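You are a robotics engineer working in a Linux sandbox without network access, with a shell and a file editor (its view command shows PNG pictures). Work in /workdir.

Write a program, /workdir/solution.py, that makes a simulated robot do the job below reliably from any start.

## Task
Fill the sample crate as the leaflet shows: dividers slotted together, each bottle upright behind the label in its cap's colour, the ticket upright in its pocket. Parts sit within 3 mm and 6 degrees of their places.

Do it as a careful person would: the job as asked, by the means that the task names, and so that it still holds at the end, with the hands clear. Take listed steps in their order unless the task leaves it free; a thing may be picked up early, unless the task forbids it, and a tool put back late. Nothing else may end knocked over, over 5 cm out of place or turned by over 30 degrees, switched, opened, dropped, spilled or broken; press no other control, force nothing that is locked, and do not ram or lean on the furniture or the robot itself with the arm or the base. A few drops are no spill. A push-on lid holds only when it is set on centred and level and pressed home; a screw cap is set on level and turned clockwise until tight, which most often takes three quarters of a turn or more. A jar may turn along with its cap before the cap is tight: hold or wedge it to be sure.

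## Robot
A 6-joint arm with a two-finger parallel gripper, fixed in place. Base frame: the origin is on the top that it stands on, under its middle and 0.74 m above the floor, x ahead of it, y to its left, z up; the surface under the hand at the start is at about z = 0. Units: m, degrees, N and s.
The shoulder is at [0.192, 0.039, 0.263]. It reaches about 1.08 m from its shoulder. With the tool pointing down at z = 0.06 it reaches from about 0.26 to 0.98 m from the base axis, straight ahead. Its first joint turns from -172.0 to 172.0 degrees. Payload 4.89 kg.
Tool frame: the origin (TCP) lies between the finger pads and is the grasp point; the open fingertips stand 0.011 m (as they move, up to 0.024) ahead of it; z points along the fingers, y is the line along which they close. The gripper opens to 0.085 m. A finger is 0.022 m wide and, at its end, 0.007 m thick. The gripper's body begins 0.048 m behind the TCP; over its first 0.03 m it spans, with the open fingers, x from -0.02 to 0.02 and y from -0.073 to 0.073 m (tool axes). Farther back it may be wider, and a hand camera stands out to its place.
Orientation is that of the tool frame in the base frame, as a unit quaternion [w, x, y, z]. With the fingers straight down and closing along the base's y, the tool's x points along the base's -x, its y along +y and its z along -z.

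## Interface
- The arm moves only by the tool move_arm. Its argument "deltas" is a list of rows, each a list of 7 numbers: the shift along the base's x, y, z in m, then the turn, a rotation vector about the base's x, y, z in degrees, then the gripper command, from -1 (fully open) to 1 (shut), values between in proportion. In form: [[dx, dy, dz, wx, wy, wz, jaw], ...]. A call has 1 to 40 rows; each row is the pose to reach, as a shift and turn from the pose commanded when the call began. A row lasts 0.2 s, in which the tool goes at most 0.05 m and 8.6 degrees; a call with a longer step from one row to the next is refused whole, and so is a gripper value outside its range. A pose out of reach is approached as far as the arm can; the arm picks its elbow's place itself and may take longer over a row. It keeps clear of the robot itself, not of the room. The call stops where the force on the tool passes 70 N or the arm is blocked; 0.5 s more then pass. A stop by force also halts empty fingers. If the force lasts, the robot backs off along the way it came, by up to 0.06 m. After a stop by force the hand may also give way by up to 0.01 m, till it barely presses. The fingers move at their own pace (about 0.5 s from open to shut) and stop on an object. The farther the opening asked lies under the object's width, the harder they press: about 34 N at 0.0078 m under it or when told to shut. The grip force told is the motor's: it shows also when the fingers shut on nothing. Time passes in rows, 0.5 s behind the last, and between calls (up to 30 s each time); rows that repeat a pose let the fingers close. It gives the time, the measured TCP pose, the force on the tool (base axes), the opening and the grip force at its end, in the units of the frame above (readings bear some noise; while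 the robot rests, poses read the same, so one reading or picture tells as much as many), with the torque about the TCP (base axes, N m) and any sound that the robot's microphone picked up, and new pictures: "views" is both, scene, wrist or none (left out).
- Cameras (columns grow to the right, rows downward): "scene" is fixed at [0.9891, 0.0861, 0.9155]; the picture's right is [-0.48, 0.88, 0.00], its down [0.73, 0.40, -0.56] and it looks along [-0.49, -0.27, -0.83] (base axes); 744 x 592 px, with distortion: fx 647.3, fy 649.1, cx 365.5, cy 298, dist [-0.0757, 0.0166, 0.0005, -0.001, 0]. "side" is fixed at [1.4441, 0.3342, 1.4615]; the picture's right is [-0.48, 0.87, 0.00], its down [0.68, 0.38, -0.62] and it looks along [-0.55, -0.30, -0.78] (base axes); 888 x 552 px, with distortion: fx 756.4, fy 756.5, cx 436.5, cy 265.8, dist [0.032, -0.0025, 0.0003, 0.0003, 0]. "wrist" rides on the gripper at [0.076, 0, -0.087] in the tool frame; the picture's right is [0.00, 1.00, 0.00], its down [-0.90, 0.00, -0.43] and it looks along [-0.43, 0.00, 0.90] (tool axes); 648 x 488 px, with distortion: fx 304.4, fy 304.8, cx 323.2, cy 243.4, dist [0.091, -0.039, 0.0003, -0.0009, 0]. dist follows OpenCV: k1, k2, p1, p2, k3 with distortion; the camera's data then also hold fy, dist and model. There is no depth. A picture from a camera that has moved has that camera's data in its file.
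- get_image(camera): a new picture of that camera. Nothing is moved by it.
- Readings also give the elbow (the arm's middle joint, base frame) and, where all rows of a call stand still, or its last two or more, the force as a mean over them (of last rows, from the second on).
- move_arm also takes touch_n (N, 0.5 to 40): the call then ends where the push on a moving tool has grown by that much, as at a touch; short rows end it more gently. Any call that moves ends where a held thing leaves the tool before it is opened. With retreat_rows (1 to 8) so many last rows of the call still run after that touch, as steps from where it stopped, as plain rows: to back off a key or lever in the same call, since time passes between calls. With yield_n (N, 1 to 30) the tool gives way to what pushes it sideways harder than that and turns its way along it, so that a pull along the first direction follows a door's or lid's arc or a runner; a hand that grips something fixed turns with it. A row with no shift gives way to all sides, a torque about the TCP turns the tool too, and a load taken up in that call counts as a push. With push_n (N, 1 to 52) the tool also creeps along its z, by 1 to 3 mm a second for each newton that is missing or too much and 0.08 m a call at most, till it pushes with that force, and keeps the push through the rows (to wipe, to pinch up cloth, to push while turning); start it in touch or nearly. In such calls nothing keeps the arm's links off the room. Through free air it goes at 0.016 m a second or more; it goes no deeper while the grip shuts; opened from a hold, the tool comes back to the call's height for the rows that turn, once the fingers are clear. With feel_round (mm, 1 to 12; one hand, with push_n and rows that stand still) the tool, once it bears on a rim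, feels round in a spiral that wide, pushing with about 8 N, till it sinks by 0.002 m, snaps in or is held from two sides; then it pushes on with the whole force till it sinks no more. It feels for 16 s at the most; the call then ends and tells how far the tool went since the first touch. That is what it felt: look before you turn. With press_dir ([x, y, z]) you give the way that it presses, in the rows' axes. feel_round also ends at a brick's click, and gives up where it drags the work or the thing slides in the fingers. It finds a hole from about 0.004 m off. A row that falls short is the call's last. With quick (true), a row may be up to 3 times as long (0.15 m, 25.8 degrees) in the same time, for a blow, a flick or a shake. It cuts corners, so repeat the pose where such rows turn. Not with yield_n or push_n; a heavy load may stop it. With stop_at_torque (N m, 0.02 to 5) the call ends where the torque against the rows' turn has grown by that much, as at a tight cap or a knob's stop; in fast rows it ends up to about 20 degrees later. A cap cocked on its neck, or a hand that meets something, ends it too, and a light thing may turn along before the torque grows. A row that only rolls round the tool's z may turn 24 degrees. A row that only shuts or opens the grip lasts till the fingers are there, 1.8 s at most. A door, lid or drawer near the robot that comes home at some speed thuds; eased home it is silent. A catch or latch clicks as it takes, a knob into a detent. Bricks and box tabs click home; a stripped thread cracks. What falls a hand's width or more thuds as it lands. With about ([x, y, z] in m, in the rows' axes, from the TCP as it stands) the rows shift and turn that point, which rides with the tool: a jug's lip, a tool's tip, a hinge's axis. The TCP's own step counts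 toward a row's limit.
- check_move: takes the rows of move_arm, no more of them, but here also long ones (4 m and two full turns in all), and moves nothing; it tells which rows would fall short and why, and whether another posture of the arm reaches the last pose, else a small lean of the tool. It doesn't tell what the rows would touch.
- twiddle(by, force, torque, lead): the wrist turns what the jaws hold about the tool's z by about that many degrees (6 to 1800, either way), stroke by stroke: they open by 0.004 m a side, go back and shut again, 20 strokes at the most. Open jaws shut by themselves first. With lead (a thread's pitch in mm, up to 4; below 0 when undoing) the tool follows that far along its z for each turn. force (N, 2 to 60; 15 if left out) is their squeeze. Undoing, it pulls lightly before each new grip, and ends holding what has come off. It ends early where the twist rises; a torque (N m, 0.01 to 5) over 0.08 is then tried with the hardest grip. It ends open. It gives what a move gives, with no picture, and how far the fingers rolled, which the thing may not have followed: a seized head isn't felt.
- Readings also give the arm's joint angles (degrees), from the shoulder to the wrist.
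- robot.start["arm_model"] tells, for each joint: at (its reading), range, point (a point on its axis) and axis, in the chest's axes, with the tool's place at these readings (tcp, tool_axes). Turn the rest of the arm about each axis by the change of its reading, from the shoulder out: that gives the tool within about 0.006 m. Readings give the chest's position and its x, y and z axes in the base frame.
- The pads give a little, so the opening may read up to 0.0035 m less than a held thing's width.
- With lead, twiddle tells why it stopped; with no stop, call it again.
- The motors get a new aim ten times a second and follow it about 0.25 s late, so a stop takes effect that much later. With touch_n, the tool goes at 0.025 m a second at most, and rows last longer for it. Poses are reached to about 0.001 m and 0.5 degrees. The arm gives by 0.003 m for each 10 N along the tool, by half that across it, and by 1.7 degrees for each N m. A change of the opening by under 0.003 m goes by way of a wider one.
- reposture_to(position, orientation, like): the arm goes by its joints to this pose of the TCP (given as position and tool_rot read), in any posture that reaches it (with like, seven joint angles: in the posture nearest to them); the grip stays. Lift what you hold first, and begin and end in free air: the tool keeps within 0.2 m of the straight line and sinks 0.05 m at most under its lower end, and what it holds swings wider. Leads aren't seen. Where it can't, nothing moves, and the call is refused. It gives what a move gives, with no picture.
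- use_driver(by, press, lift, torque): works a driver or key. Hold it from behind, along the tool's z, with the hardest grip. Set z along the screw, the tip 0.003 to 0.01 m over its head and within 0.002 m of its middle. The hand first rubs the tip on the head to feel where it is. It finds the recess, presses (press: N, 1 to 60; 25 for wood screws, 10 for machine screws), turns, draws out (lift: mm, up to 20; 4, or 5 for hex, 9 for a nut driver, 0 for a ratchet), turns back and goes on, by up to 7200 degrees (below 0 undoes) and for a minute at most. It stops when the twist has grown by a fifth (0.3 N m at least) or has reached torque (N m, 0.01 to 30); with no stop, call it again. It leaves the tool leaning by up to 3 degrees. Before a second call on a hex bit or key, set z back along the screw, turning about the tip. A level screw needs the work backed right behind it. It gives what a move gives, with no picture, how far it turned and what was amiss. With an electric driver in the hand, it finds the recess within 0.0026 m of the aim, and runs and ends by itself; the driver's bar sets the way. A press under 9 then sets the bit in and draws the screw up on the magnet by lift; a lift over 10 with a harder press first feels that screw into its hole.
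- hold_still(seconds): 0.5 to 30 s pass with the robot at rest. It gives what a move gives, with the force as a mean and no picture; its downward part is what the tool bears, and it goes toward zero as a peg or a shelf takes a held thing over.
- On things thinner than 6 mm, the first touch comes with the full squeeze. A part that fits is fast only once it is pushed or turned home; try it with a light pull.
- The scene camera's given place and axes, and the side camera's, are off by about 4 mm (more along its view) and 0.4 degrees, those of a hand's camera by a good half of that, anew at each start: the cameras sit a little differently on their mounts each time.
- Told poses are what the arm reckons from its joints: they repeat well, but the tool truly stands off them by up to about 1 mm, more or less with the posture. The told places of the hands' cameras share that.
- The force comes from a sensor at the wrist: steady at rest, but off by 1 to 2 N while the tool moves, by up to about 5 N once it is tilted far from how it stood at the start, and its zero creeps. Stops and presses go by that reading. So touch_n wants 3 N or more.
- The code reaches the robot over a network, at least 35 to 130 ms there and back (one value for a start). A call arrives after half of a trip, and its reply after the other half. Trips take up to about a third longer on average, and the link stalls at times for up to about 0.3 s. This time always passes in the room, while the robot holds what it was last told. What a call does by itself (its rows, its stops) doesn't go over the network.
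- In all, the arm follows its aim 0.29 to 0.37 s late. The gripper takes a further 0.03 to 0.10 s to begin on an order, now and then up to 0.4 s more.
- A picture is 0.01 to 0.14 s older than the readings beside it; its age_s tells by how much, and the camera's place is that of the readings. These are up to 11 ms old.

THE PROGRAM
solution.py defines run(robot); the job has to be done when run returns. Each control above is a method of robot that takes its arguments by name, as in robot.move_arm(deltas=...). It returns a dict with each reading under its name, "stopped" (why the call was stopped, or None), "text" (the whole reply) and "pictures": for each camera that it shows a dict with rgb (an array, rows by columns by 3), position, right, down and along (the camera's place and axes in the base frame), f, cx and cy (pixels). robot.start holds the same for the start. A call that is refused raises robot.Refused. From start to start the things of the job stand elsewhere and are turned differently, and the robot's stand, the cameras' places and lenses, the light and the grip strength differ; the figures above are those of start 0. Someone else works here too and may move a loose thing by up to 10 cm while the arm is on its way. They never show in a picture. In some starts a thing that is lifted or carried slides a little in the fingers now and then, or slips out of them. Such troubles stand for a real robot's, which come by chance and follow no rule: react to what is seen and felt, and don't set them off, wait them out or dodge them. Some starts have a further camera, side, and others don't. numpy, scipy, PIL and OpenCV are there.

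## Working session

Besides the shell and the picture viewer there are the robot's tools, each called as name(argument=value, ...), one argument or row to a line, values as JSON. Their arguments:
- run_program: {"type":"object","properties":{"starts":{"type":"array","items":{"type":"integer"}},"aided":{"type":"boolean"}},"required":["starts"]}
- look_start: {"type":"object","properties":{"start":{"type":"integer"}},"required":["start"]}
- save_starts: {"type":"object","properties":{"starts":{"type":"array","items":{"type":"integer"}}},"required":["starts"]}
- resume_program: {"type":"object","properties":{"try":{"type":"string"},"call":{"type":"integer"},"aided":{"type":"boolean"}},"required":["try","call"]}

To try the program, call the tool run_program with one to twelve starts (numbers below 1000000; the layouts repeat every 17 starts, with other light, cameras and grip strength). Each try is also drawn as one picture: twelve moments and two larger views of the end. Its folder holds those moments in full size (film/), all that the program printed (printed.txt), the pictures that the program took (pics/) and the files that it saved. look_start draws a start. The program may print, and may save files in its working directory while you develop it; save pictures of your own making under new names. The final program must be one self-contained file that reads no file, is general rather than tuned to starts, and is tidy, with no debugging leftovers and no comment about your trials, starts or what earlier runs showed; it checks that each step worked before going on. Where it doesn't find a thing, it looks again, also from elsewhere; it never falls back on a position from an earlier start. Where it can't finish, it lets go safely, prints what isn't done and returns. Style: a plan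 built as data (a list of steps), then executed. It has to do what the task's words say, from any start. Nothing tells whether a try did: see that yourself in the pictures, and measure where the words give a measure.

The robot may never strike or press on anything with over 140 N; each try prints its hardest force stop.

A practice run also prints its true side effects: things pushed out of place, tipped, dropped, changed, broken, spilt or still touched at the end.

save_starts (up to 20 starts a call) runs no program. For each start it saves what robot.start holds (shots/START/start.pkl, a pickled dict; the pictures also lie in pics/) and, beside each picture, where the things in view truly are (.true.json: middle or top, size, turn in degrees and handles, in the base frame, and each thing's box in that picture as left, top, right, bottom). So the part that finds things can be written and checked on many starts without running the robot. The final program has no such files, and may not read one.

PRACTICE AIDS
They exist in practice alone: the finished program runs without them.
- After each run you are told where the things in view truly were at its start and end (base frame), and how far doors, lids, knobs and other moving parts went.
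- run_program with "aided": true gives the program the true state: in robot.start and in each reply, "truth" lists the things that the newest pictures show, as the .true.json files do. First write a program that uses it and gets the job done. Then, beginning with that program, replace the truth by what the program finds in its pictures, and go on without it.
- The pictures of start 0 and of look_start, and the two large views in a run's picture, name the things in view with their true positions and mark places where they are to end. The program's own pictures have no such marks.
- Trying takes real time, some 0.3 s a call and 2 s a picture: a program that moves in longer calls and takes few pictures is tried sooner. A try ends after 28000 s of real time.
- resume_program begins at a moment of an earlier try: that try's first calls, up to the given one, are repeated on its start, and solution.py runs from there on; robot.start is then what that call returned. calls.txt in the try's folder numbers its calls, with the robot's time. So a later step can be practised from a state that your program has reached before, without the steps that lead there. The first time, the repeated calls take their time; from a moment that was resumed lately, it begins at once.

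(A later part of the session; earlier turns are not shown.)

View /workdir/v/a.png

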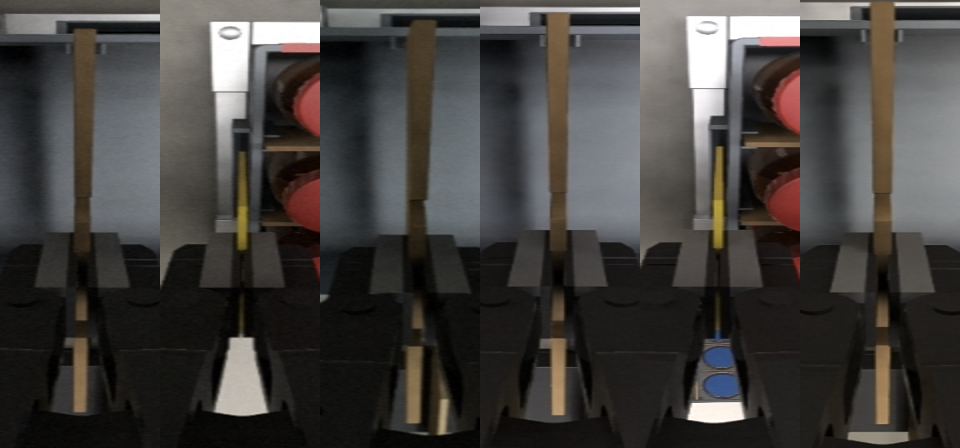

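```bash
cd /workdir && cat dev/wrap.py && cat dev/mk.sh && wc -l src/*.py && cat src/a_head.py src/b_crate.py
```

```text
# ---- DEV WRAPPER
import builtins as _b, pickle as _pk, time as _tm, traceback as _tb
_F=open('log.txt','w'); _LOG=[]; _S={'truth':[], 'n':0, 'all':{}}
def _p(*a): _b.print(*a,file=_F,flush=True)
def print(*a): _p('PRINT',*a); _b.print(str(' '.join(map(str,a)))[:110])
np.set_printoptions(suppress=True,linewidth=200)
_STD=('stopped','text','time','position','tool_rot','contact_force','mean force','torque','finger_gap','grasp_force','joint angles','elbow',"joints allow a turn about the tool's z of",'chest position','chest axes','truth','pictures')
class _Rob:
    def __init__(s,r): s.r=r; s.start=r.start; s.Refused=r.Refused
    def __getattr__(s,n):
        def f(**k):
            r=getattr(s.r,n)(**k); _S['n']+=1
            if r.get('truth'): _S['truth']=r['truth']
            _LOG.append((_S['n'],n,{**r,'pictures':{c:{**p,'rgb':cv2.imencode('.png',p['rgb'])[1]} for c,p in (r.get('pictures') or {}).items()}}))
            ex={a:str(b)[:150] for a,b in r.items() if a not in _STD and not a.startswith('stopped')}
            if n=='move_arm': _p(' ',_S['n'],r['time'],len(k['deltas']),k.get('touch_n',''),np.round(r['position'],4),'J7',r['joint angles'][6],r['finger_gap'],r['contact_force'],(r['stopped'] or '')[:60],ex or '')
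            else: _p(' ',_S['n'],n,k.get('camera',''),ex or '')
            return r
        return f
def _true(name,p):
    T=[t for t in _S['truth'] if name in t['name']]
    return min(T,key=lambda t:apart(t['centre'],p)) if T else None
def _err(name,pose,h):
    t=_true(name,pose.p)
    if t is None: return '-'
    e=pose.inverse()(t['centre'])+[-.0035 if 'crate' in name else 0,0,h/2]
    return f"{np.round(e*1000,1)} yaw {wrap(t['yaw']-pose.yaw,180):.1f} tilt {t.get('tilt')}"
def _hook(name,post):
    g=getattr(Job,name)
    def f(s,*a,**k):
        r=g(s,*a,**k)
        try: _p(name.upper(),post(s,r,*a))
        except Exception as e: _p('hookerr',name,repr(e))
        return r
    setattr(Job,name,f)
_hook('survey',lambda s,r:(r,np.round(s.eyes.mounts['wrist'].p*1000,1),np.round(Rotation.from_matrix(s.eyes.mounts['wrist'].R).as_rotvec(degrees=True),2),_err('crate',s.crate,.056)))
_hook('look_at_load',lambda s,r,*a:(s.part.name,r,np.round((s.held.p+s.part.grip*Z)*1000,1),round(float(s.held.yaw),2),'true',_err(s.part.name,s.arm.pose@s.held,s.part.height)))
_hook('placement',lambda s,r,st,*a:(st.part.name,round(float(r[1])*1000,1),'true',_err(st.part.name,s.crate@st.place,st.part.height)))
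_hook('push_home',lambda s,r,st,seat:(st.part.name,bool(r),round(float(s.arm.pose(s.held.p)[2]-seat.p[2])*1000,1)))
for _n in ('regrip','set_down','stand_up','look_around','seek_bottle','put_back'): _hook(_n,lambda s,r,*a:r)
_mv=Arm.move; _RES=[]
def _move(s,*a,**k):
    r=_mv(s,*a,**k); _RES.append((_S['n'],*s.aim.p,*(s.pose.p-s.aim.p),*Rotation.from_matrix(s.pose.R@s.aim.R.T).as_rotvec(degrees=True),r)); return r
Arm.move=_move
_run=run
_ji=Job.__init__
def _init(s,*a): _ji(s,*a); _S['job']=s
Job.__init__=_init
def run(robot):
    t=_tm.time()
    try: _run(_Rob(robot))
    except Exception: _p(_tb.format_exc()); _b.print(_tb.format_exc()[-400:])
    finally:
        j=_S['job']; P=lambda q:q and (q.p,q.R)
        _pk.dump(dict(log=_LOG,res=np.array(_RES),mounts={k:P(v) for k,v in j.eyes.mounts.items()},bench=j.eyes.bench,crate=P(j.crate),leaflet=P(j.leaflet)),open('log.pkl','wb'))
        _p('REAL',round(_tm.time()-t),'cpu',round(_tm.process_time()))
cd /workdir; cat src/*.py > solution.py; [ "$1" = clean ] || cat dev/wrap.py $1 >> solution.py; python -c "import ast;ast.parse(open('solution.py').read())"
  239 src/a_head.py
  147 src/b_crate.py
  209 src/c_parts.py
  143 src/d_arm.py
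  539 src/e_job.py
 1277 total
"""Fills the sample crate: dividers, bottles by cap colour, then the lot ticket.

Frames (m, degrees, z up in each):
  crate  on the bench under the middle of the cells; labels on the -y wall, pocket on the +x wall
  part   in the middle of the part's top; x runs along a plate
  hand   at the TCP; x points to the wrist camera, the fingers close along y and point to -z
"""

from contextlib import suppress
from dataclasses import dataclass

import cv2
import numpy as np
from scipy.ndimage import gaussian_filter1d, uniform_filter1d
from scipy.optimize import least_squares
from scipy.spatial.transform import Rotation

X, Y, Z = np.eye(3)


@dataclass(frozen=True)
class Part:
    name: str
    length: float
    width: float
    height: float
    top: float  # height of its top where it waits
    grip: float  # height of the TCP above its top
    colour: str = None  # of a bottle's cap


LONG = Part("long divider", 0.167, 0.003, 0.062, 0.067, -0.013)
SHORT = Part("short divider", 0.155, 0.003, 0.062, 0.067, -0.013)
DIVIDERS = (LONG, SHORT)
TICKET = Part("ticket", 0.060, 0.002, 0.070, 0.075, 0.002)
BOTTLES = {
    colour: Part(f"{colour}-capped bottle", 0.0415, 0.0415, 0.088, 0.088, 0.004, colour)
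    for colour in ("white", "blue", "red")
}
BOTTLE_HEIGHT, BODY_RADIUS, CAP_RADIUS, CAP_HEIGHT = 0.088, 0.02325, 0.02075, 0.0135

CRATE_INSIDE = (0.084, 0.078)  # half sizes
CRATE_WALL, CRATE_RIM, CRATE_FLOOR = 0.004, 0.056, 0.005
COLUMNS, ROWS = (-0.057, 0.0, 0.057), (0.053, 0.0, -0.053)
POCKET_X, POCKET_FLOOR = 0.0903, 0.018
LEAFLET_WIDTH, LEAFLET_HEIGHT, LEAFLET_SLOPE = 0.42, 0.297, 62


class Setback(Exception):
    """A step did not work out."""


# ---------------------------------------------------------------- geometry


def turn(axis, degrees):
    return Rotation.from_rotvec(np.radians(degrees) * axis).as_matrix()


def wrap(degrees, period=360):
    return (degrees + period / 2) % period - period / 2


def norm(vectors):
    return np.linalg.norm(vectors, axis=-1)


def unit(vectors):
    return vectors / (norm(vectors)[..., None] + 1e-12)


def apart(a, b):
    """Horizontal distance."""
    return norm(np.subtract(a, b)[..., :2])


def at_height(point, z):
    return np.array([point[0], point[1], z])


def ring(count):
    angles = (np.arange(count) + 0.5) * 2 * np.pi / count
    return np.stack([np.cos(angles), np.sin(angles), 0 * angles], -1)


def span(reach, step):
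    count = round(reach / step)
    return np.arange(-count, count + 1) * step


def lattice(xs, ys, zs):
    return np.stack(np.meshgrid(xs, ys, zs, indexing="ij"), -1).reshape(-1, 3).astype(float)


def square(reach, step):
    return lattice(span(reach, step), span(reach, step), 0)


def peaks(points, scores, spacing, limit):
    """Indices of the best points that lie at least `spacing` apart."""
    left, kept = np.argsort(-scores), []
    while len(left) and len(kept) < limit:
        kept.append(left[0])
        left = left[apart(points[left], points[left[0]]) >= spacing]
    return kept


class Pose:
    """A rigid frame with origin p and axes R; calling it maps points out of the frame."""

    def __init__(self, p=(0, 0, 0), R=None):
        self.p = np.array(p, float)
        self.R = np.eye(3) if R is None else R

    def __call__(self, points):
        return np.asarray(points, float) @ self.R.T + self.p

    def __matmul__(self, other):
        return Pose(self(other.p), self.R @ other.R)

    def inverse(self):
        return Pose(-self.p @ self.R, self.R.T)

    def moved(self, x=0, y=0, z=0, yaw=0, lean=0):
        """Shifted along its own axes, then turned about z, then leant about y."""
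        return self @ Pose((x, y, z), turn(Z, yaw) @ turn(Y, lean))

    def raised(self, rise):
        return Pose(self.p + rise * Z, self.R)

    def at_height(self, z):
        return Pose(at_height(self.p, z), self.R)

    @property
    def yaw(self):
        return np.degrees(np.arctan2(-self.R[0, 1], self.R[1, 1]))

    @property
    def tilt(self):
        return np.degrees(np.arccos(np.clip(self.R[2, 2], -1, 1)))


def search(score, around, reach, step, turns):
    """Best (value, pose) near `around`; score(pose, shifts) rates all shifts of a pose at once."""
    shifts, best = square(reach, step), (-np.inf, around)
    for angle in turns:
        pose = Pose(around.p, turn(Z, angle) @ around.R)
        values = score(pose, shifts[:, None])
        if values.max() > best[0]:
            best = (values.max(), Pose(pose.p + shifts[values.argmax()], pose.R))
    return best


def finger_limbs(gap):
    """Corner points of the convex pieces of both fingers and the palm, in the hand's frame."""
    g = gap / 2
    tip = -0.024 + 0.013 * (gap / 0.085) ** 2
    pad = lattice([-0.011, 0.011], [g, g + 0.007], [tip, tip + 0.038])
    back = lattice([-0.007, 0.007], [g + 0.005, g + 0.014], [tip + 0.006, tip + 0.047])
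    links = np.vstack([lattice([-0.02, 0.02], [g + 0.001, g + 0.03], tip + 0.047),
                       lattice([-0.02, 0.02], [0.008 + g / 4, 0.073], 0.07)])
    palm = lattice([-0.03, 0.03], [-0.04, 0.04], [0.066, 0.075])
    return [limb * (1, side, 1) for limb in (pad, back, links) for side in (1, -1)] + [palm]


# ---------------------------------------------------------------- pictures


class View:
    """A picture with its camera's pose; colours are logarithms relative to the bench's."""

    def __init__(self, picture, mount=None, bench=None, hand=None, gap=0.0):
        self.picture = picture
        axes = np.array([picture["right"], picture["down"], picture["along"]]).T
        self.told = Pose(picture["position"], Rotation.from_matrix(axes).as_matrix())
        self.camera = self.told @ (mount or Pose())
        raw = np.log(cv2.GaussianBlur(picture["rgb"].astype(np.float32), (0, 0), 0.6) + 6)
        self.bench = np.median(raw[::4, ::4].reshape(-1, 3), axis=0) if bench is None else bench
        self.colour = (raw - self.bench).astype(np.float32)
        red, green, blue = np.moveaxis(np.exp(self.colour), -1, 0)
        self.light = (red + green + blue) / 3
        warmth = np.minimum(red - blue, 2.2 * (green - blue))
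        self.card = (warmth - 1.5 * (red - 1.35 * green).clip(0)).clip(0)  # tan or yellow
        self.open = np.ones(raw.shape[:2], np.float32)
        if hand is not None:
            for limb in finger_limbs(gap):
                outline = cv2.convexHull(self.project(hand(limb)).astype(np.int32))
                cv2.fillConvexPoly(self.open, outline, 0)
            self.open = cv2.erode(self.open, np.ones((9, 9)))

    def project(self, points, camera=None):
        camera, lens = camera or self.camera, self.picture
        q = (points - camera.p) @ camera.R
        depth = np.maximum(q[..., 2], 1e-3)
        x, y = q[..., 0] / depth, q[..., 1] / depth
        k1, k2, p1, p2, k3 = lens.get("dist", np.zeros(5))
        r = np.minimum(x * x + y * y, 2.2)
        gain = 1 + r * (k1 + r * (k2 + r * k3)) + 2 * (p1 * y.clip(-2, 2) + p2 * x.clip(-2, 2))
        return np.stack([lens["f"] * (x * gain + p2 * r) + lens["cx"],
                         lens.get("fy", lens["f"]) * (y * gain + p1 * r) + lens["cy"]], -1)

    def sample(self, layer, points):
        return read_pixels(layer, self.project(points))

    def shows(self, points):
        return self.sample(self.open, points) > 0.99

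    def pixel_size(self, points):
        return norm(points - self.camera.p) / self.picture["f"]


def read_pixels(layer, pixels):
    """Interpolated values at an array of pixel positions; zero outside the picture."""
    flat = pixels.reshape(-1, 2).clip(-9, 9999).astype(np.float32)
    block = np.pad(flat, ((0, 1024 - len(flat) % 1024), (0, 0))).reshape(-1, 1024, 2)
    values = cv2.remap(layer, block, None, cv2.INTER_LINEAR).reshape(-1, *layer.shape[2:])
    return values[:len(flat)].reshape(pixels.shape[:-1] + layer.shape[2:])


def redness(colour):
    return colour[..., 0] - colour[..., 1]


def blueness(colour):
    return colour[..., 2] - colour[..., 0]


def bench_colour(view, centre):
    """The prevailing colour of the bench around a point."""
    points = at_height(centre, 0) + square(0.3, 0.01)
    colours = view.sample(view.colour, points[view.shows(points)]) + view.bench
    colours = colours[colours[:, 1] >= np.percentile(colours[:, 1], 25)]
    middle = np.median(colours, axis=0)
    for _ in range(4):
        misfit = np.ptp(colours - middle, axis=1)
        middle = colours[misfit <= np.median(misfit)].mean(axis=0)
    return middle


# ---------------------------------------------------------------- crate and leaflet


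def rim_points(view, crate):
    """Points where the rim meets the wall faces in view, and the directions from there onto the rim."""
    along = span(0.9, 0.06)
    along = along[abs(abs(along) - 0.34) > 0.1]
    half_x, half_y = CRATE_INSIDE
    ends = lattice([-half_x, half_x], along * half_y, CRATE_RIM)
    sides = lattice(along * half_x, [-half_y, half_y], CRATE_RIM)
    points = crate(np.vstack([ends, sides]))
    outward = np.vstack([np.sign(ends) * X, np.sign(sides) * Y]) @ crate.R.T
    outside = (((view.camera.p - points) * outward).sum(-1) > CRATE_WALL)[:, None]
    return points + outside * CRATE_WALL * outward, np.where(outside, -outward, outward)


def rim_score(view):
    """Rates crate poses by how much lighter the rim is than the wall beside it."""
    def score(crate, shifts):
        points, onto = rim_points(view, crate)
        top = view.sample(view.light, points + 0.002 * onto + shifts)
        face = view.sample(view.light, points - 0.002 * onto - 0.003 * Z + shifts)
        return np.tanh(10 * (top - face) / (top + face + 0.1)).mean(-1)
    return score


def label_colours(view, crate):
    strips = lattice(COLUMNS, -CRATE_INSIDE[1] - CRATE_WALL / 2, CRATE_RIM)
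    points = crate(strips[:, None] + lattice(span(0.016, 0.004), 0, 0))
    return np.median(view.sample(view.colour, points), axis=1)


def label_strength(view, crate):
    colours = label_colours(view, crate)
    return min(np.ptp(redness(colours)), np.ptp(blueness(colours)))


def read_labels(view, crate):
    """The column (x in the crate's frame) behind the label of each colour."""
    colours = label_colours(view, crate)
    red, blue = redness(colours).argmax(), blueness(colours).argmax()
    if red == blue or label_strength(view, crate) < 0.3:
        raise Setback("the crate's labels cannot be read")
    return {"red": COLUMNS[red], "blue": COLUMNS[blue], "white": COLUMNS[3 - red - blue]}


def match_crate(view, point, reach):
    """Best (score, pose) for a crate near a point, turned so that the labels are on its -y wall."""
    score = rim_score(view)
    _, rough = search(score, Pose(at_height(point, 0)), reach, 0.003, np.arange(0, 180, 3))
    options = [search(score, rough.moved(yaw=quarter), 0.009, 0.001, span(3, 1))
               for quarter in (0, 90, 180, 270)]
    rated = [(value + 0.5 * min(label_strength(view, pose), 0.6), pose) for value, pose in options]
    return max(rated, key=lambda option: option[0])


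def find_crates(view):
    """Poses, best first, of blue-grey patches within the arm's reach that have a crate's rim."""
    points = square(0.95, 0.01) + CRATE_RIM * Z
    points = points[(abs(apart(points, 0) - 0.62) < 0.33) & view.shows(points)]
    blue = cv2.blur(blueness(view.colour), (3, 3))
    inside = view.sample(blue, points[:, None] + square(0.05, 0.02))
    around = view.sample(blue, points[:, None] + np.vstack([0.16 * ring(20), 0.19 * ring(24)]))
    usual = np.median(around, axis=1, keepdims=True)
    rating = (abs(inside - usual - 0.27) < 0.13).mean(1) * (abs(around - usual) < 0.08).mean(1)
    found = [match_crate(view, points[i], 0.06) for i in peaks(points, rating, 0.1, 4) if rating[i] > 0.1]
    return [crate for score, crate in sorted(found, key=lambda option: -option[0]) if score > 0.95]


def rim_edges(view, crate, window):
    """Rim points in the crate's frame, where their edge is seen, and its normal (both in pixels)."""
    points, onto = rim_points(view, crate)
    pixels = view.project(points)
    along = unit(view.project(points + 1e-4 * np.cross(onto, Z)) - pixels)
    normal = along[:, ::-1] * (-1, 1)
    normal *= np.sign(((view.project(points + 1e-4 * onto) - pixels) * normal).sum(1))[:, None]
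    offsets = span(window + 2, 0.125)
    lines = pixels[:, None] + offsets[:, None] * normal[:, None]
    profile = np.mean([read_pixels(view.light, lines + k * along[:, None]) for k in range(-2, 3)], 0)
    slope = 8 * gaussian_filter1d(profile, 3, axis=1, order=1)[:, 16:-16]
    best, rows = slope.argmax(1), np.arange(len(points))
    good = (slope[rows, best] > 0.01 + 0.04 * profile[rows, best + 16]) & view.shows(points)
    good &= (best > 0) & (best < slope.shape[1] - 1)
    return crate.inverse()(points[good]), lines[rows, best + 16][good], normal[good]


def fit_rim(views, edges, crate, mount, free_mount):
    """Crate pose and camera mount that explain the edges, with each edge's misfit in pixels."""
    def poses(v):
        change = Pose(v[3:6] / 1000, turn(v[6:9], 0.1)) if free_mount else Pose()
        return crate.moved(v[0] / 1000, v[1] / 1000, yaw=v[2]), mount @ change

    def misfit(v):
        new_crate, new_mount = poses(v)
        return np.concatenate(
            [((view.project(new_crate(points), view.told @ new_mount) - seen) * normal).sum(1)
             for view, (points, seen, normal) in zip(views, edges)] + [0.05 * v])

    v = np.zeros(9 if free_mount else 3)
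    for loss in ("soft_l1", "cauchy"):
        v = least_squares(misfit, v, loss=loss, f_scale=0.4).x
    return *poses(v), abs(misfit(v)[:-len(v)])


def calibrate(views, crate):
    """The crate's pose and the wrist camera's true mount, from views of the rim from all sides."""
    mount = Pose()
    seen = [search(rim_score(view), crate, 0.012, 0.001, span(2, 1))[1] for view in views]
    for window in (4, 3, 2):
        edges = [rim_edges(view, pose, window) for view, pose in zip(views, seen)]
        crate, mount, misfit = fit_rim(views, edges, crate, mount, free_mount=True)
        seen = [crate] * len(views)
        for view in views:
            view.camera = view.told @ mount
    if (misfit < 0.7).sum() < 30 * len(views):
        raise Setback("the views of the crate do not agree")
    return crate, mount


def track_crate(view, crate):
    """The crate's pose after a small shift, or None if its rim is not seen there."""
    mount = view.told.inverse() @ view.camera
    for window in (3.5, 2):
        crate, _, misfit = fit_rim([view], [rim_edges(view, crate, window)], crate, mount, False)
    return crate if (misfit < 0.7).sum() >= 20 else None


def find_leaflet(views, crate):
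    """Pose of the middle of the leaflet's lower edge; it stands behind the crate."""
    across, up = span(0.2, 0.04), np.linspace(0.02, LEAFLET_HEIGHT - 0.02, 10)
    sides = lattice([-LEAFLET_WIDTH / 2, LEAFLET_WIDTH / 2], up, 0)
    ends = lattice(across, [0, LEAFLET_HEIGHT], 0)
    slope = turn(X, LEAFLET_SLOPE)
    outline = np.vstack([sides, ends]) @ slope.T
    outward = np.vstack([np.sign(sides) * X, np.sign(ends - 0.1) * Y]) @ slope.T

    def score(pose, shifts):
        total = 0
        for view in views:
            inner = view.sample(view.light, pose(outline - 0.004 * outward) + shifts)
            outer = view.sample(view.light, pose(outline + 0.008 * outward) + shifts)
            total = total + (np.tanh(6 * (inner - outer)) * (outer > 0) * (inner > 0.7)).mean(-1)
        return total / len(views)

    return search(score, crate.moved(y=0.2), 0.2, 0.006, span(20, 2))
```

```bash
cd /workdir && cat src/c_parts.py src/d_arm.py
```

```text
# ---------------------------------------------------------------- dividers and ticket


def card_patches(view, part, centre):
    """Rough places, best first, where the bench holds something of a plate's colour."""
    yellow = view.colour[..., 1] - view.colour[..., 2] > 0.62
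    mask = (view.card > 0.12) & (yellow == (part is TICKET))
    points = at_height(centre, part.top - 0.015) + square(0.55, 0.01)
    shown = view.sample(mask.astype(np.float32), points[:, None] + square(part.length / 3, 0.006))
    rating = shown.mean(1) * (1 - apart(points, centre)) * (apart(points, centre) > 0.15)
    return [points[i] for i in peaks(points, rating, 0.15, 2) if rating[i] > 0.03]


def trace_plate(view, part, guess, stretch=None, reach=0.005):
    """The guess moved onto the middle line of a plate's top edge, or None if there is no such edge."""
    along = np.arange(*(stretch or (-part.length / 2, part.length / 2)), 0.001)
    across = span(reach + part.width, 0.0001)
    strip = view.sample(view.card, guess(lattice(along, across, 0)))
    strip = uniform_filter1d(strip.reshape(len(along), -1), 3, axis=0)
    slope = 10 * gaussian_filter1d(strip, 4, axis=1, order=1)
    half = round(part.width / 0.0002)
    rise, fall = np.roll(slope, half, 1).clip(0), (-np.roll(slope, -half, 1)).clip(0)
    ridge = np.sqrt(rise * fall) * (abs(across) <= reach)
    middle, clear = across[ridge.argmax(1)], ridge.max(1) > 0.015
    line = (0, np.median(middle))
    for tolerance in (0.003, 0.001, 0.0005):
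        on_line = clear & (abs(middle - np.polyval(line, along)) < tolerance)
        if on_line.mean() < 0.4:
            return None
        line = np.polyfit(along[on_line], middle[on_line], 1)
    return guess.moved(y=line[1], yaw=np.degrees(line[0]))


def plate_end(view, edge, expected, reach):
    """Where along a traced edge the plate ends, near the expected x; infinite if it does not."""
    along = expected + np.sign(expected) * span(reach + 0.002, 0.0001)
    strip = view.sample(view.card, edge(lattice(along, span(0.0005, 0.0005), 0)))
    profile = strip.reshape(len(along), -1).mean(1)
    blur = max(4.0, view.pixel_size(edge((expected, 0, 0))) / 0.0001)
    drop = -blur * gaussian_filter1d(profile, blur, order=1, mode="nearest")[20:-20]
    return along[20 + drop.argmax()] if drop.max() > 0.02 else np.inf


def plate_ends(view, part, edge):
    """How far each end of a traced edge lies along it from where it is expected; infinite if unseen."""
    return np.array([plate_end(view, edge, x, 0.015) - x for x in (-part.length / 2, part.length / 2)])


def measure_plate(view, part, guess):
    """Exact pose of a standing plate near the guess, or None if none of this length is there."""
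    edge = trace_plate(view, part, guess)
    if edge is None:
        return None
    ends = plate_ends(view, part, edge)
    if np.isinf(ends).any() or np.ptp(ends) > 0.005:
        return None
    nearer = int(edge.inverse()(view.camera.p)[0] > 0)
    return edge.moved(x=ends[nearer])


def find_plates(view, part, centre):
    """Poses of the standing plates of one kind around a point."""
    along, across = span(0.2, 0.005), span(0.2, 0.001)
    grid = lattice(along, across, 0).reshape(len(along), -1, 3)
    found = []
    for yaw in np.arange(0, 180, 1.5):
        points = Pose(at_height(centre, part.top), turn(Z, yaw))(grid)
        top = view.sample(view.card, points)
        ridge = np.tanh(15 * (top - np.maximum(np.roll(top, 4, 1), np.roll(top, -4, 1)))).clip(0)
        rating = uniform_filter1d(ridge, round(part.length / 0.005), axis=0, mode="constant")
        best, lines = rating.argmax(0), np.arange(len(across))
        found.append(np.c_[points[best, lines], np.full(len(across), yaw), rating[best, lines]])
    found = np.vstack(found)
    found = found[found[:, 4] > 0.35]
    poses = [measure_plate(view, part, Pose(found[i, :3], turn(Z, found[i, 3])))
             for i in peaks(found[:, :3], found[:, 4], 0.02, 10)]
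    return [pose for pose in poses if pose]


def divider_in_hand(view, part, expected):
    """Exact pose of a held divider, or None; one that has slid down looks shorter."""
    half = part.length / 2
    edge = trace_plate(view, part, expected, (0.022, half - 0.002), 0.003)
    if edge is None:
        return None
    near, far = plate_end(view, edge, half, 0.012), plate_end(view, edge, 0.01 - half, 0.022)
    if np.isinf([near, far]).any():
        return None
    camera = edge.inverse()(view.camera.p)
    corner = camera + (near * X - camera) * part.length / (near - far)
    return edge.moved(*(corner - half * X))


def ticket_in_hand(view, part, expected):
    """Exact pose of the held ticket from its upright edge that faces the camera, or None."""
    side = expected.moved(part.length / 2, 0, -part.height / 2, lean=90)
    edge = trace_plate(view, part, side, reach=0.003)
    return edge and Pose(expected.p + edge.p - side.p, expected.R)


# ---------------------------------------------------------------- bottles


def cap_masks(view):
    red, blue = redness(view.colour), blueness(view.colour)
    yellow = view.colour[..., 1] - view.colour[..., 2]
    lit = view.colour.max(-1) > -2.2
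    overexposed = view.picture["rgb"].min(-1) > 225
    masks = {
        "red": lit & (red > 0.3) & (yellow < 0.4 * red - 0.02),
        "blue": lit & (blue > 0.4),
        "white": lit & (abs(red) < 0.08) & (abs(blue) < 0.14) | overexposed,
    }
    return {name: mask.astype(np.float32) for name, mask in masks.items()}


def amber_mask(view):
    red, yellow = redness(view.colour), view.colour[..., 1] - view.colour[..., 2]
    return ((red > 0.22) & (yellow > 0.25 * red) & (view.light < 0.55)).astype(np.float32)


def cap_outline(view, tops):
    """For upright caps with these tops: the share of each outline that shows a colour step."""
    spokes = ring(24)
    facing = ((view.camera.p - tops[:, None]) * spokes).sum(-1) > CAP_RADIUS
    points = tops[:, None] + CAP_RADIUS * spokes - CAP_HEIGHT * Z * facing[..., None]
    pixels = view.project(points)
    along = unit(view.project(points + 1e-4 * np.cross(spokes, Z)) - pixels)
    normal = 1.3 * along[..., ::-1] * (-1, 1)
    step = norm(read_pixels(view.colour, pixels + normal) - read_pixels(view.colour, pixels - normal))
    shown = read_pixels(view.open, pixels) > 0.99
    return (shown * step / (step + 0.15)).sum(1) / np.maximum(shown.sum(1), 18)


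def amber_below(view, amber, tops):
    """For upright bottles with these tops: the share of the body's near side that looks amber."""
    toward = unit((view.camera.p - tops) * (1, 1, 0))
    points = [tops + 0.021 * toward @ turn(Z, angle) - drop * Z
              for angle in (-35, 0, 35) for drop in (0.035, 0.055, 0.08)]
    return view.sample(amber, np.array(points)).mean(0)


def find_bottles(view, centre, reach, least):
    """(colour, middle of the cap's top) of upright bottles whose outline rates at `least`."""
    grid = at_height(centre, BOTTLE_HEIGHT) + square(reach, 0.004)
    grid, amber = grid[view.shows(grid) & (apart(grid, centre) < reach)], amber_mask(view)
    disc, found = np.vstack([0.008 * ring(4), 0.015 * ring(12)]), []
    for colour, mask in cap_masks(view).items():
        tops = grid[view.sample(mask, grid) > 0.5]
        tops = tops[amber_below(view, amber, tops) > 0.2]
        tops = tops[view.sample(mask, tops[:, None] + disc).mean(1) > 0.85]
        tops = (tops[:, None] + square(0.0013, 0.0013)).reshape(-1, 3)
        for i in peaks(tops, cap_outline(view, tops), 0.012, 20):
            found.append((colour, *fit_cap(view, tops[i])))
    found = [bottle for bottle in found if bottle[2] >= least]
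    if not found:
        return []
    _, tops, ratings = map(np.array, zip(*found))
    return [found[i][:2] for i in peaks(tops, ratings, 0.042, 20)]


def fit_cap(view, top):
    """The place near `top`, at the same height, where a cap's outline fits best, and its rating."""
    tops = top + square(0.0015, 0.0003)
    rating = cap_outline(view, tops)
    return tops[rating.argmax()], rating.max()


def cap_at(view, colour, top, reach, least):
    """Exact top of a cap of this colour near `top` in a close view; None if it rates under `least`."""
    mask = cap_masks(view)[colour]
    if colour == "white":  # grey things have this colour too, but are not as plain as a cap
        mask *= cv2.morphologyEx(view.colour, cv2.MORPH_GRADIENT, np.ones((3, 3))).mean(-1) < 0.12
    tops = top + square(reach, 0.001)
    tops = tops[view.sample(mask, tops[:, None] + 0.012 * ring(12)).mean(1) > 0.7]
    if not len(tops):
        return None
    top, outline = fit_cap(view, tops[cap_outline(view, tops).argmax()])
    face = top + np.vstack([0.008 * ring(16), 0.013 * ring(24), 0.017 * ring(32)])
    coloured = (view.sample(mask, face) > 0.5) | ~view.shows(face)
    return top if outline * coloured.mean() > least else None


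def find_lying_bottle(view, colour, centre, reach, standing):
    """Middle of a bottle that lies on the bench, x toward its cap, or None; `standing` are known tops."""
    amber, cap = amber_mask(view), cap_masks(view)[colour]
    if colour == "white":
        cap = cap * (2.5 * view.light - 2.2).clip(0.2, 1)
    for top in standing:
        outline = view.project(top + np.vstack([0.028 * ring(12) - drop * Z for drop in (0, BOTTLE_HEIGHT)]))
        for mask in (amber, cap):
            cv2.fillConvexPoly(mask, cv2.convexHull(outline.clip(-9999, 9999).astype(np.int32)), 0)
    body = lattice(np.linspace(-0.04, 0.02, 7), span(0.02, 0.01), 0)
    lid = lattice([0.034, 0.038, 0.042], span(0.015, 0.0075), [0, 0.01])
    beside = np.vstack([lattice(span(0.04, 0.016), [-0.03, 0.03], 0), lattice([-0.054, 0.054], span(0.02, 0.01), 0)])

    def score(pose, shifts):
        def share(mask, points):
            return view.sample(mask, pose(points) + shifts).mean(-1)
        return (share(amber, body) - 0.5 * share(amber, beside)) * np.sqrt(share(cap, lid))

    spots = at_height(centre, BODY_RADIUS) + square(reach, 0.01)
    rating = view.sample(amber, spots[:, None] + square(0.018, 0.009)).mean(1)
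    found = [search(score, Pose(spots[i]), 0.03, 0.003, range(0, 360, 10))
             for i in peaks(spots, rating, 0.05, 6) if rating[i] > 0.5]
    value, pose = max(found, key=lambda option: option[0], default=(0, None))
    return search(score, pose, 0.004, 0.001, span(8, 2))[1] if value > 0.45 else None


# ---------------------------------------------------------------- arm

FULL_GAP = 0.085
TOOL_TO_HAND = np.diag([1.0, -1.0, -1.0])
CAMERA_X = 0.076  # the wrist camera's place along the hand's x
WRIST_Z, WRIST_OFFSET = 0.242, 0.127  # the wrist's place behind the TCP and beside the arm's plane
MAX_ROLL = 165


class Arm:
    """Moves the hand between poses and keeps the latest reading."""

    def __init__(self, robot):
        self.robot, self.reading = robot, robot.start
        self.axis = np.array(robot.start["arm_model"]["point"][0], float)
        self.aim, self.opening = self.pose, FULL_GAP

    @property
    def pose(self):
        w, *xyz = self.reading["tool_rot"]
        return Pose(self.reading["position"], Rotation.from_quat([*xyz, w]).as_matrix() @ TOOL_TO_HAND)

    @property
    def gap(self):
        return self.reading["finger_gap"]

    def call(self, control, **arguments):
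        try:
            return getattr(self.robot, control)(**arguments)
        except self.robot.Refused as refusal:
            raise Setback(f"the robot refused a call ({refusal})") from None

    def bearing(self, hand):
        """About the first joint's angle at a pose."""
        x, y, _ = hand(WRIST_Z * Z) - self.axis
        return np.degrees(np.arctan2(y, x) - np.arcsin(min(1, WRIST_OFFSET / np.hypot(x, y))))

    def roll(self, hand):
        """About the last joint's angle at a pose."""
        return wrap(self.bearing(hand) - hand.yaw + 180)

    def strain(self, hand):
        """How far the wrist is outside the ring that it reaches with ease."""
        radius = apart(hand(WRIST_Z * Z), self.axis)
        return max(0, 0.29 - radius, radius - 0.88)

    def effort(self, hand):
        return abs(self.roll(hand)) + 1000 * self.strain(hand)

    def easiest(self, hands):
        return min(hands, key=self.effort)

    def facing_out(self, point):
        """The upright hand at a point with its last joint in the middle of its range."""
        return Pose(point).moved(yaw=self.bearing(Pose(point)) + 180)

    def between(self, start, goal, step):
        """Poses along a straight line that turn the way round which the last joint allows."""
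        swing = self.bearing(goal) - self.bearing(start) - self.roll(goal) + self.roll(start)
        leans = [Rotation.from_matrix(turn(Z, -pose.yaw) @ pose.R).as_rotvec(degrees=True)
                 for pose in (start, goal)]
        count = 1 + int(max(norm(goal.p - start.p) / step, np.hypot(swing, norm(leans[1] - leans[0])) / 8))
        return [Pose(start.p + t * (goal.p - start.p),
                     turn(Z, start.yaw + t * swing) @ turn(leans[0] + t * (leans[1] - leans[0]), 1))
                for t in np.arange(1, count + 1) / count]

    def rows(self, poses):
        jaw = float(np.clip(1 - 2 * self.opening / FULL_GAP, -1, 1))
        rows, last = [], np.zeros(3)
        for pose in poses:
            vector = Rotation.from_matrix(pose.R @ self.aim.R.T).as_rotvec(degrees=True)
            other_way = vector - 360 * unit(vector)
            last = vector if norm(vector - last) <= norm(other_way - last) else other_way
            rows.append([*map(float, pose.p - self.aim.p), *map(float, last), jaw])
        return rows

    def path(self, goals, step):
        return [pose for start, goal in zip([self.aim, *goals], goals)
                for pose in self.between(start, goal, step)]

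    def reaches(self, *goals):
        way = self.path(goals[:1], 0.04)
        return "would fall short" not in self.call("check_move", deltas=self.rows([*way[:-1:4], *goals]))

    def move(self, *goals, gap=None, step=0.04, touch=None):
        """Goes through the goals; tells whether a touch of `touch` newtons ended the move."""
        self.opening = self.opening if gap is None else gap
        poses = self.path(goals or [self.aim], step)
        while poses:
            count = 40 if touch else 21
            batch, poses = poses[:count], poses[count:]
            guard = {"touch_n": touch} if touch else {}
            self.reading = self.call("move_arm", deltas=self.rows(batch), **guard)
            short = any(key.startswith("out of reach") for key in self.reading)
            stopped = self.reading["stopped"]
            if not (short or stopped):
                self.aim = self.refined(batch[-1])
                continue
            if touch and not short and "left the tool" not in stopped:
                way = unit(batch[-1].p - self.aim.p)
                self.aim = Pose(self.aim.p + way * (way @ (self.pose.p - self.aim.p)), batch[-1].R)
                return True
            self.aim = self.pose
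            raise Setback(stopped or "a pose is out of reach")
        return False

    def refined(self, aim):
        """The commanded pose, which each stop blurs, drawn a little toward the measured one."""
        twist = Rotation.from_matrix(self.pose.R @ aim.R.T).as_rotvec(degrees=True)
        return Pose(aim.p + 0.15 * (self.pose.p - aim.p), turn(twist, 0.1) @ aim.R)

    def rise(self, height):
        """Lifts the hand straight up to at least this height, going on after a stop."""
        for _ in range(3):
            if self.aim.p[2] < height - 0.002:
                with suppress(Setback):
                    self.move(self.aim.at_height(height), step=0.03)


class Eyes:
    """Takes pictures and keeps what has been learnt about each camera."""

    def __init__(self, arm):
        self.arm, self.mounts, self.bench = arm, {}, {}
        self.fixed = [name for name in arm.robot.start["pictures"] if name != "wrist"]

    def view(self, name, picture):
        hand = self.arm.pose if name == "wrist" else None
        return View(picture, self.mounts.get(name), self.bench.get(name), hand, self.arm.gap)

    def look(self, name="wrist"):
        return self.view(name, self.arm.call("get_image", camera=name)["pictures"][name])


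def hand_points(gap):
    """Points on the outside of the fingers, the gripper's body, the wrist and its camera."""
    fingers = [(limb[:, None] + limb[None]).reshape(-1, 3) / 2 for limb in finger_limbs(gap)]
    body = [0.048 * ring(12) + z * Z for z in (0.075, 0.11, 0.15)]
    body += [0.06 * ring(12) + z * Z for z in (0.19, 0.24, 0.29)]
    camera = lattice([0.05, 0.08, 0.11], [-0.035, 0, 0.035], [0.075, 0.11, 0.14])
    return np.unique(np.vstack([*fingers, *body, camera]), axis=0)
```

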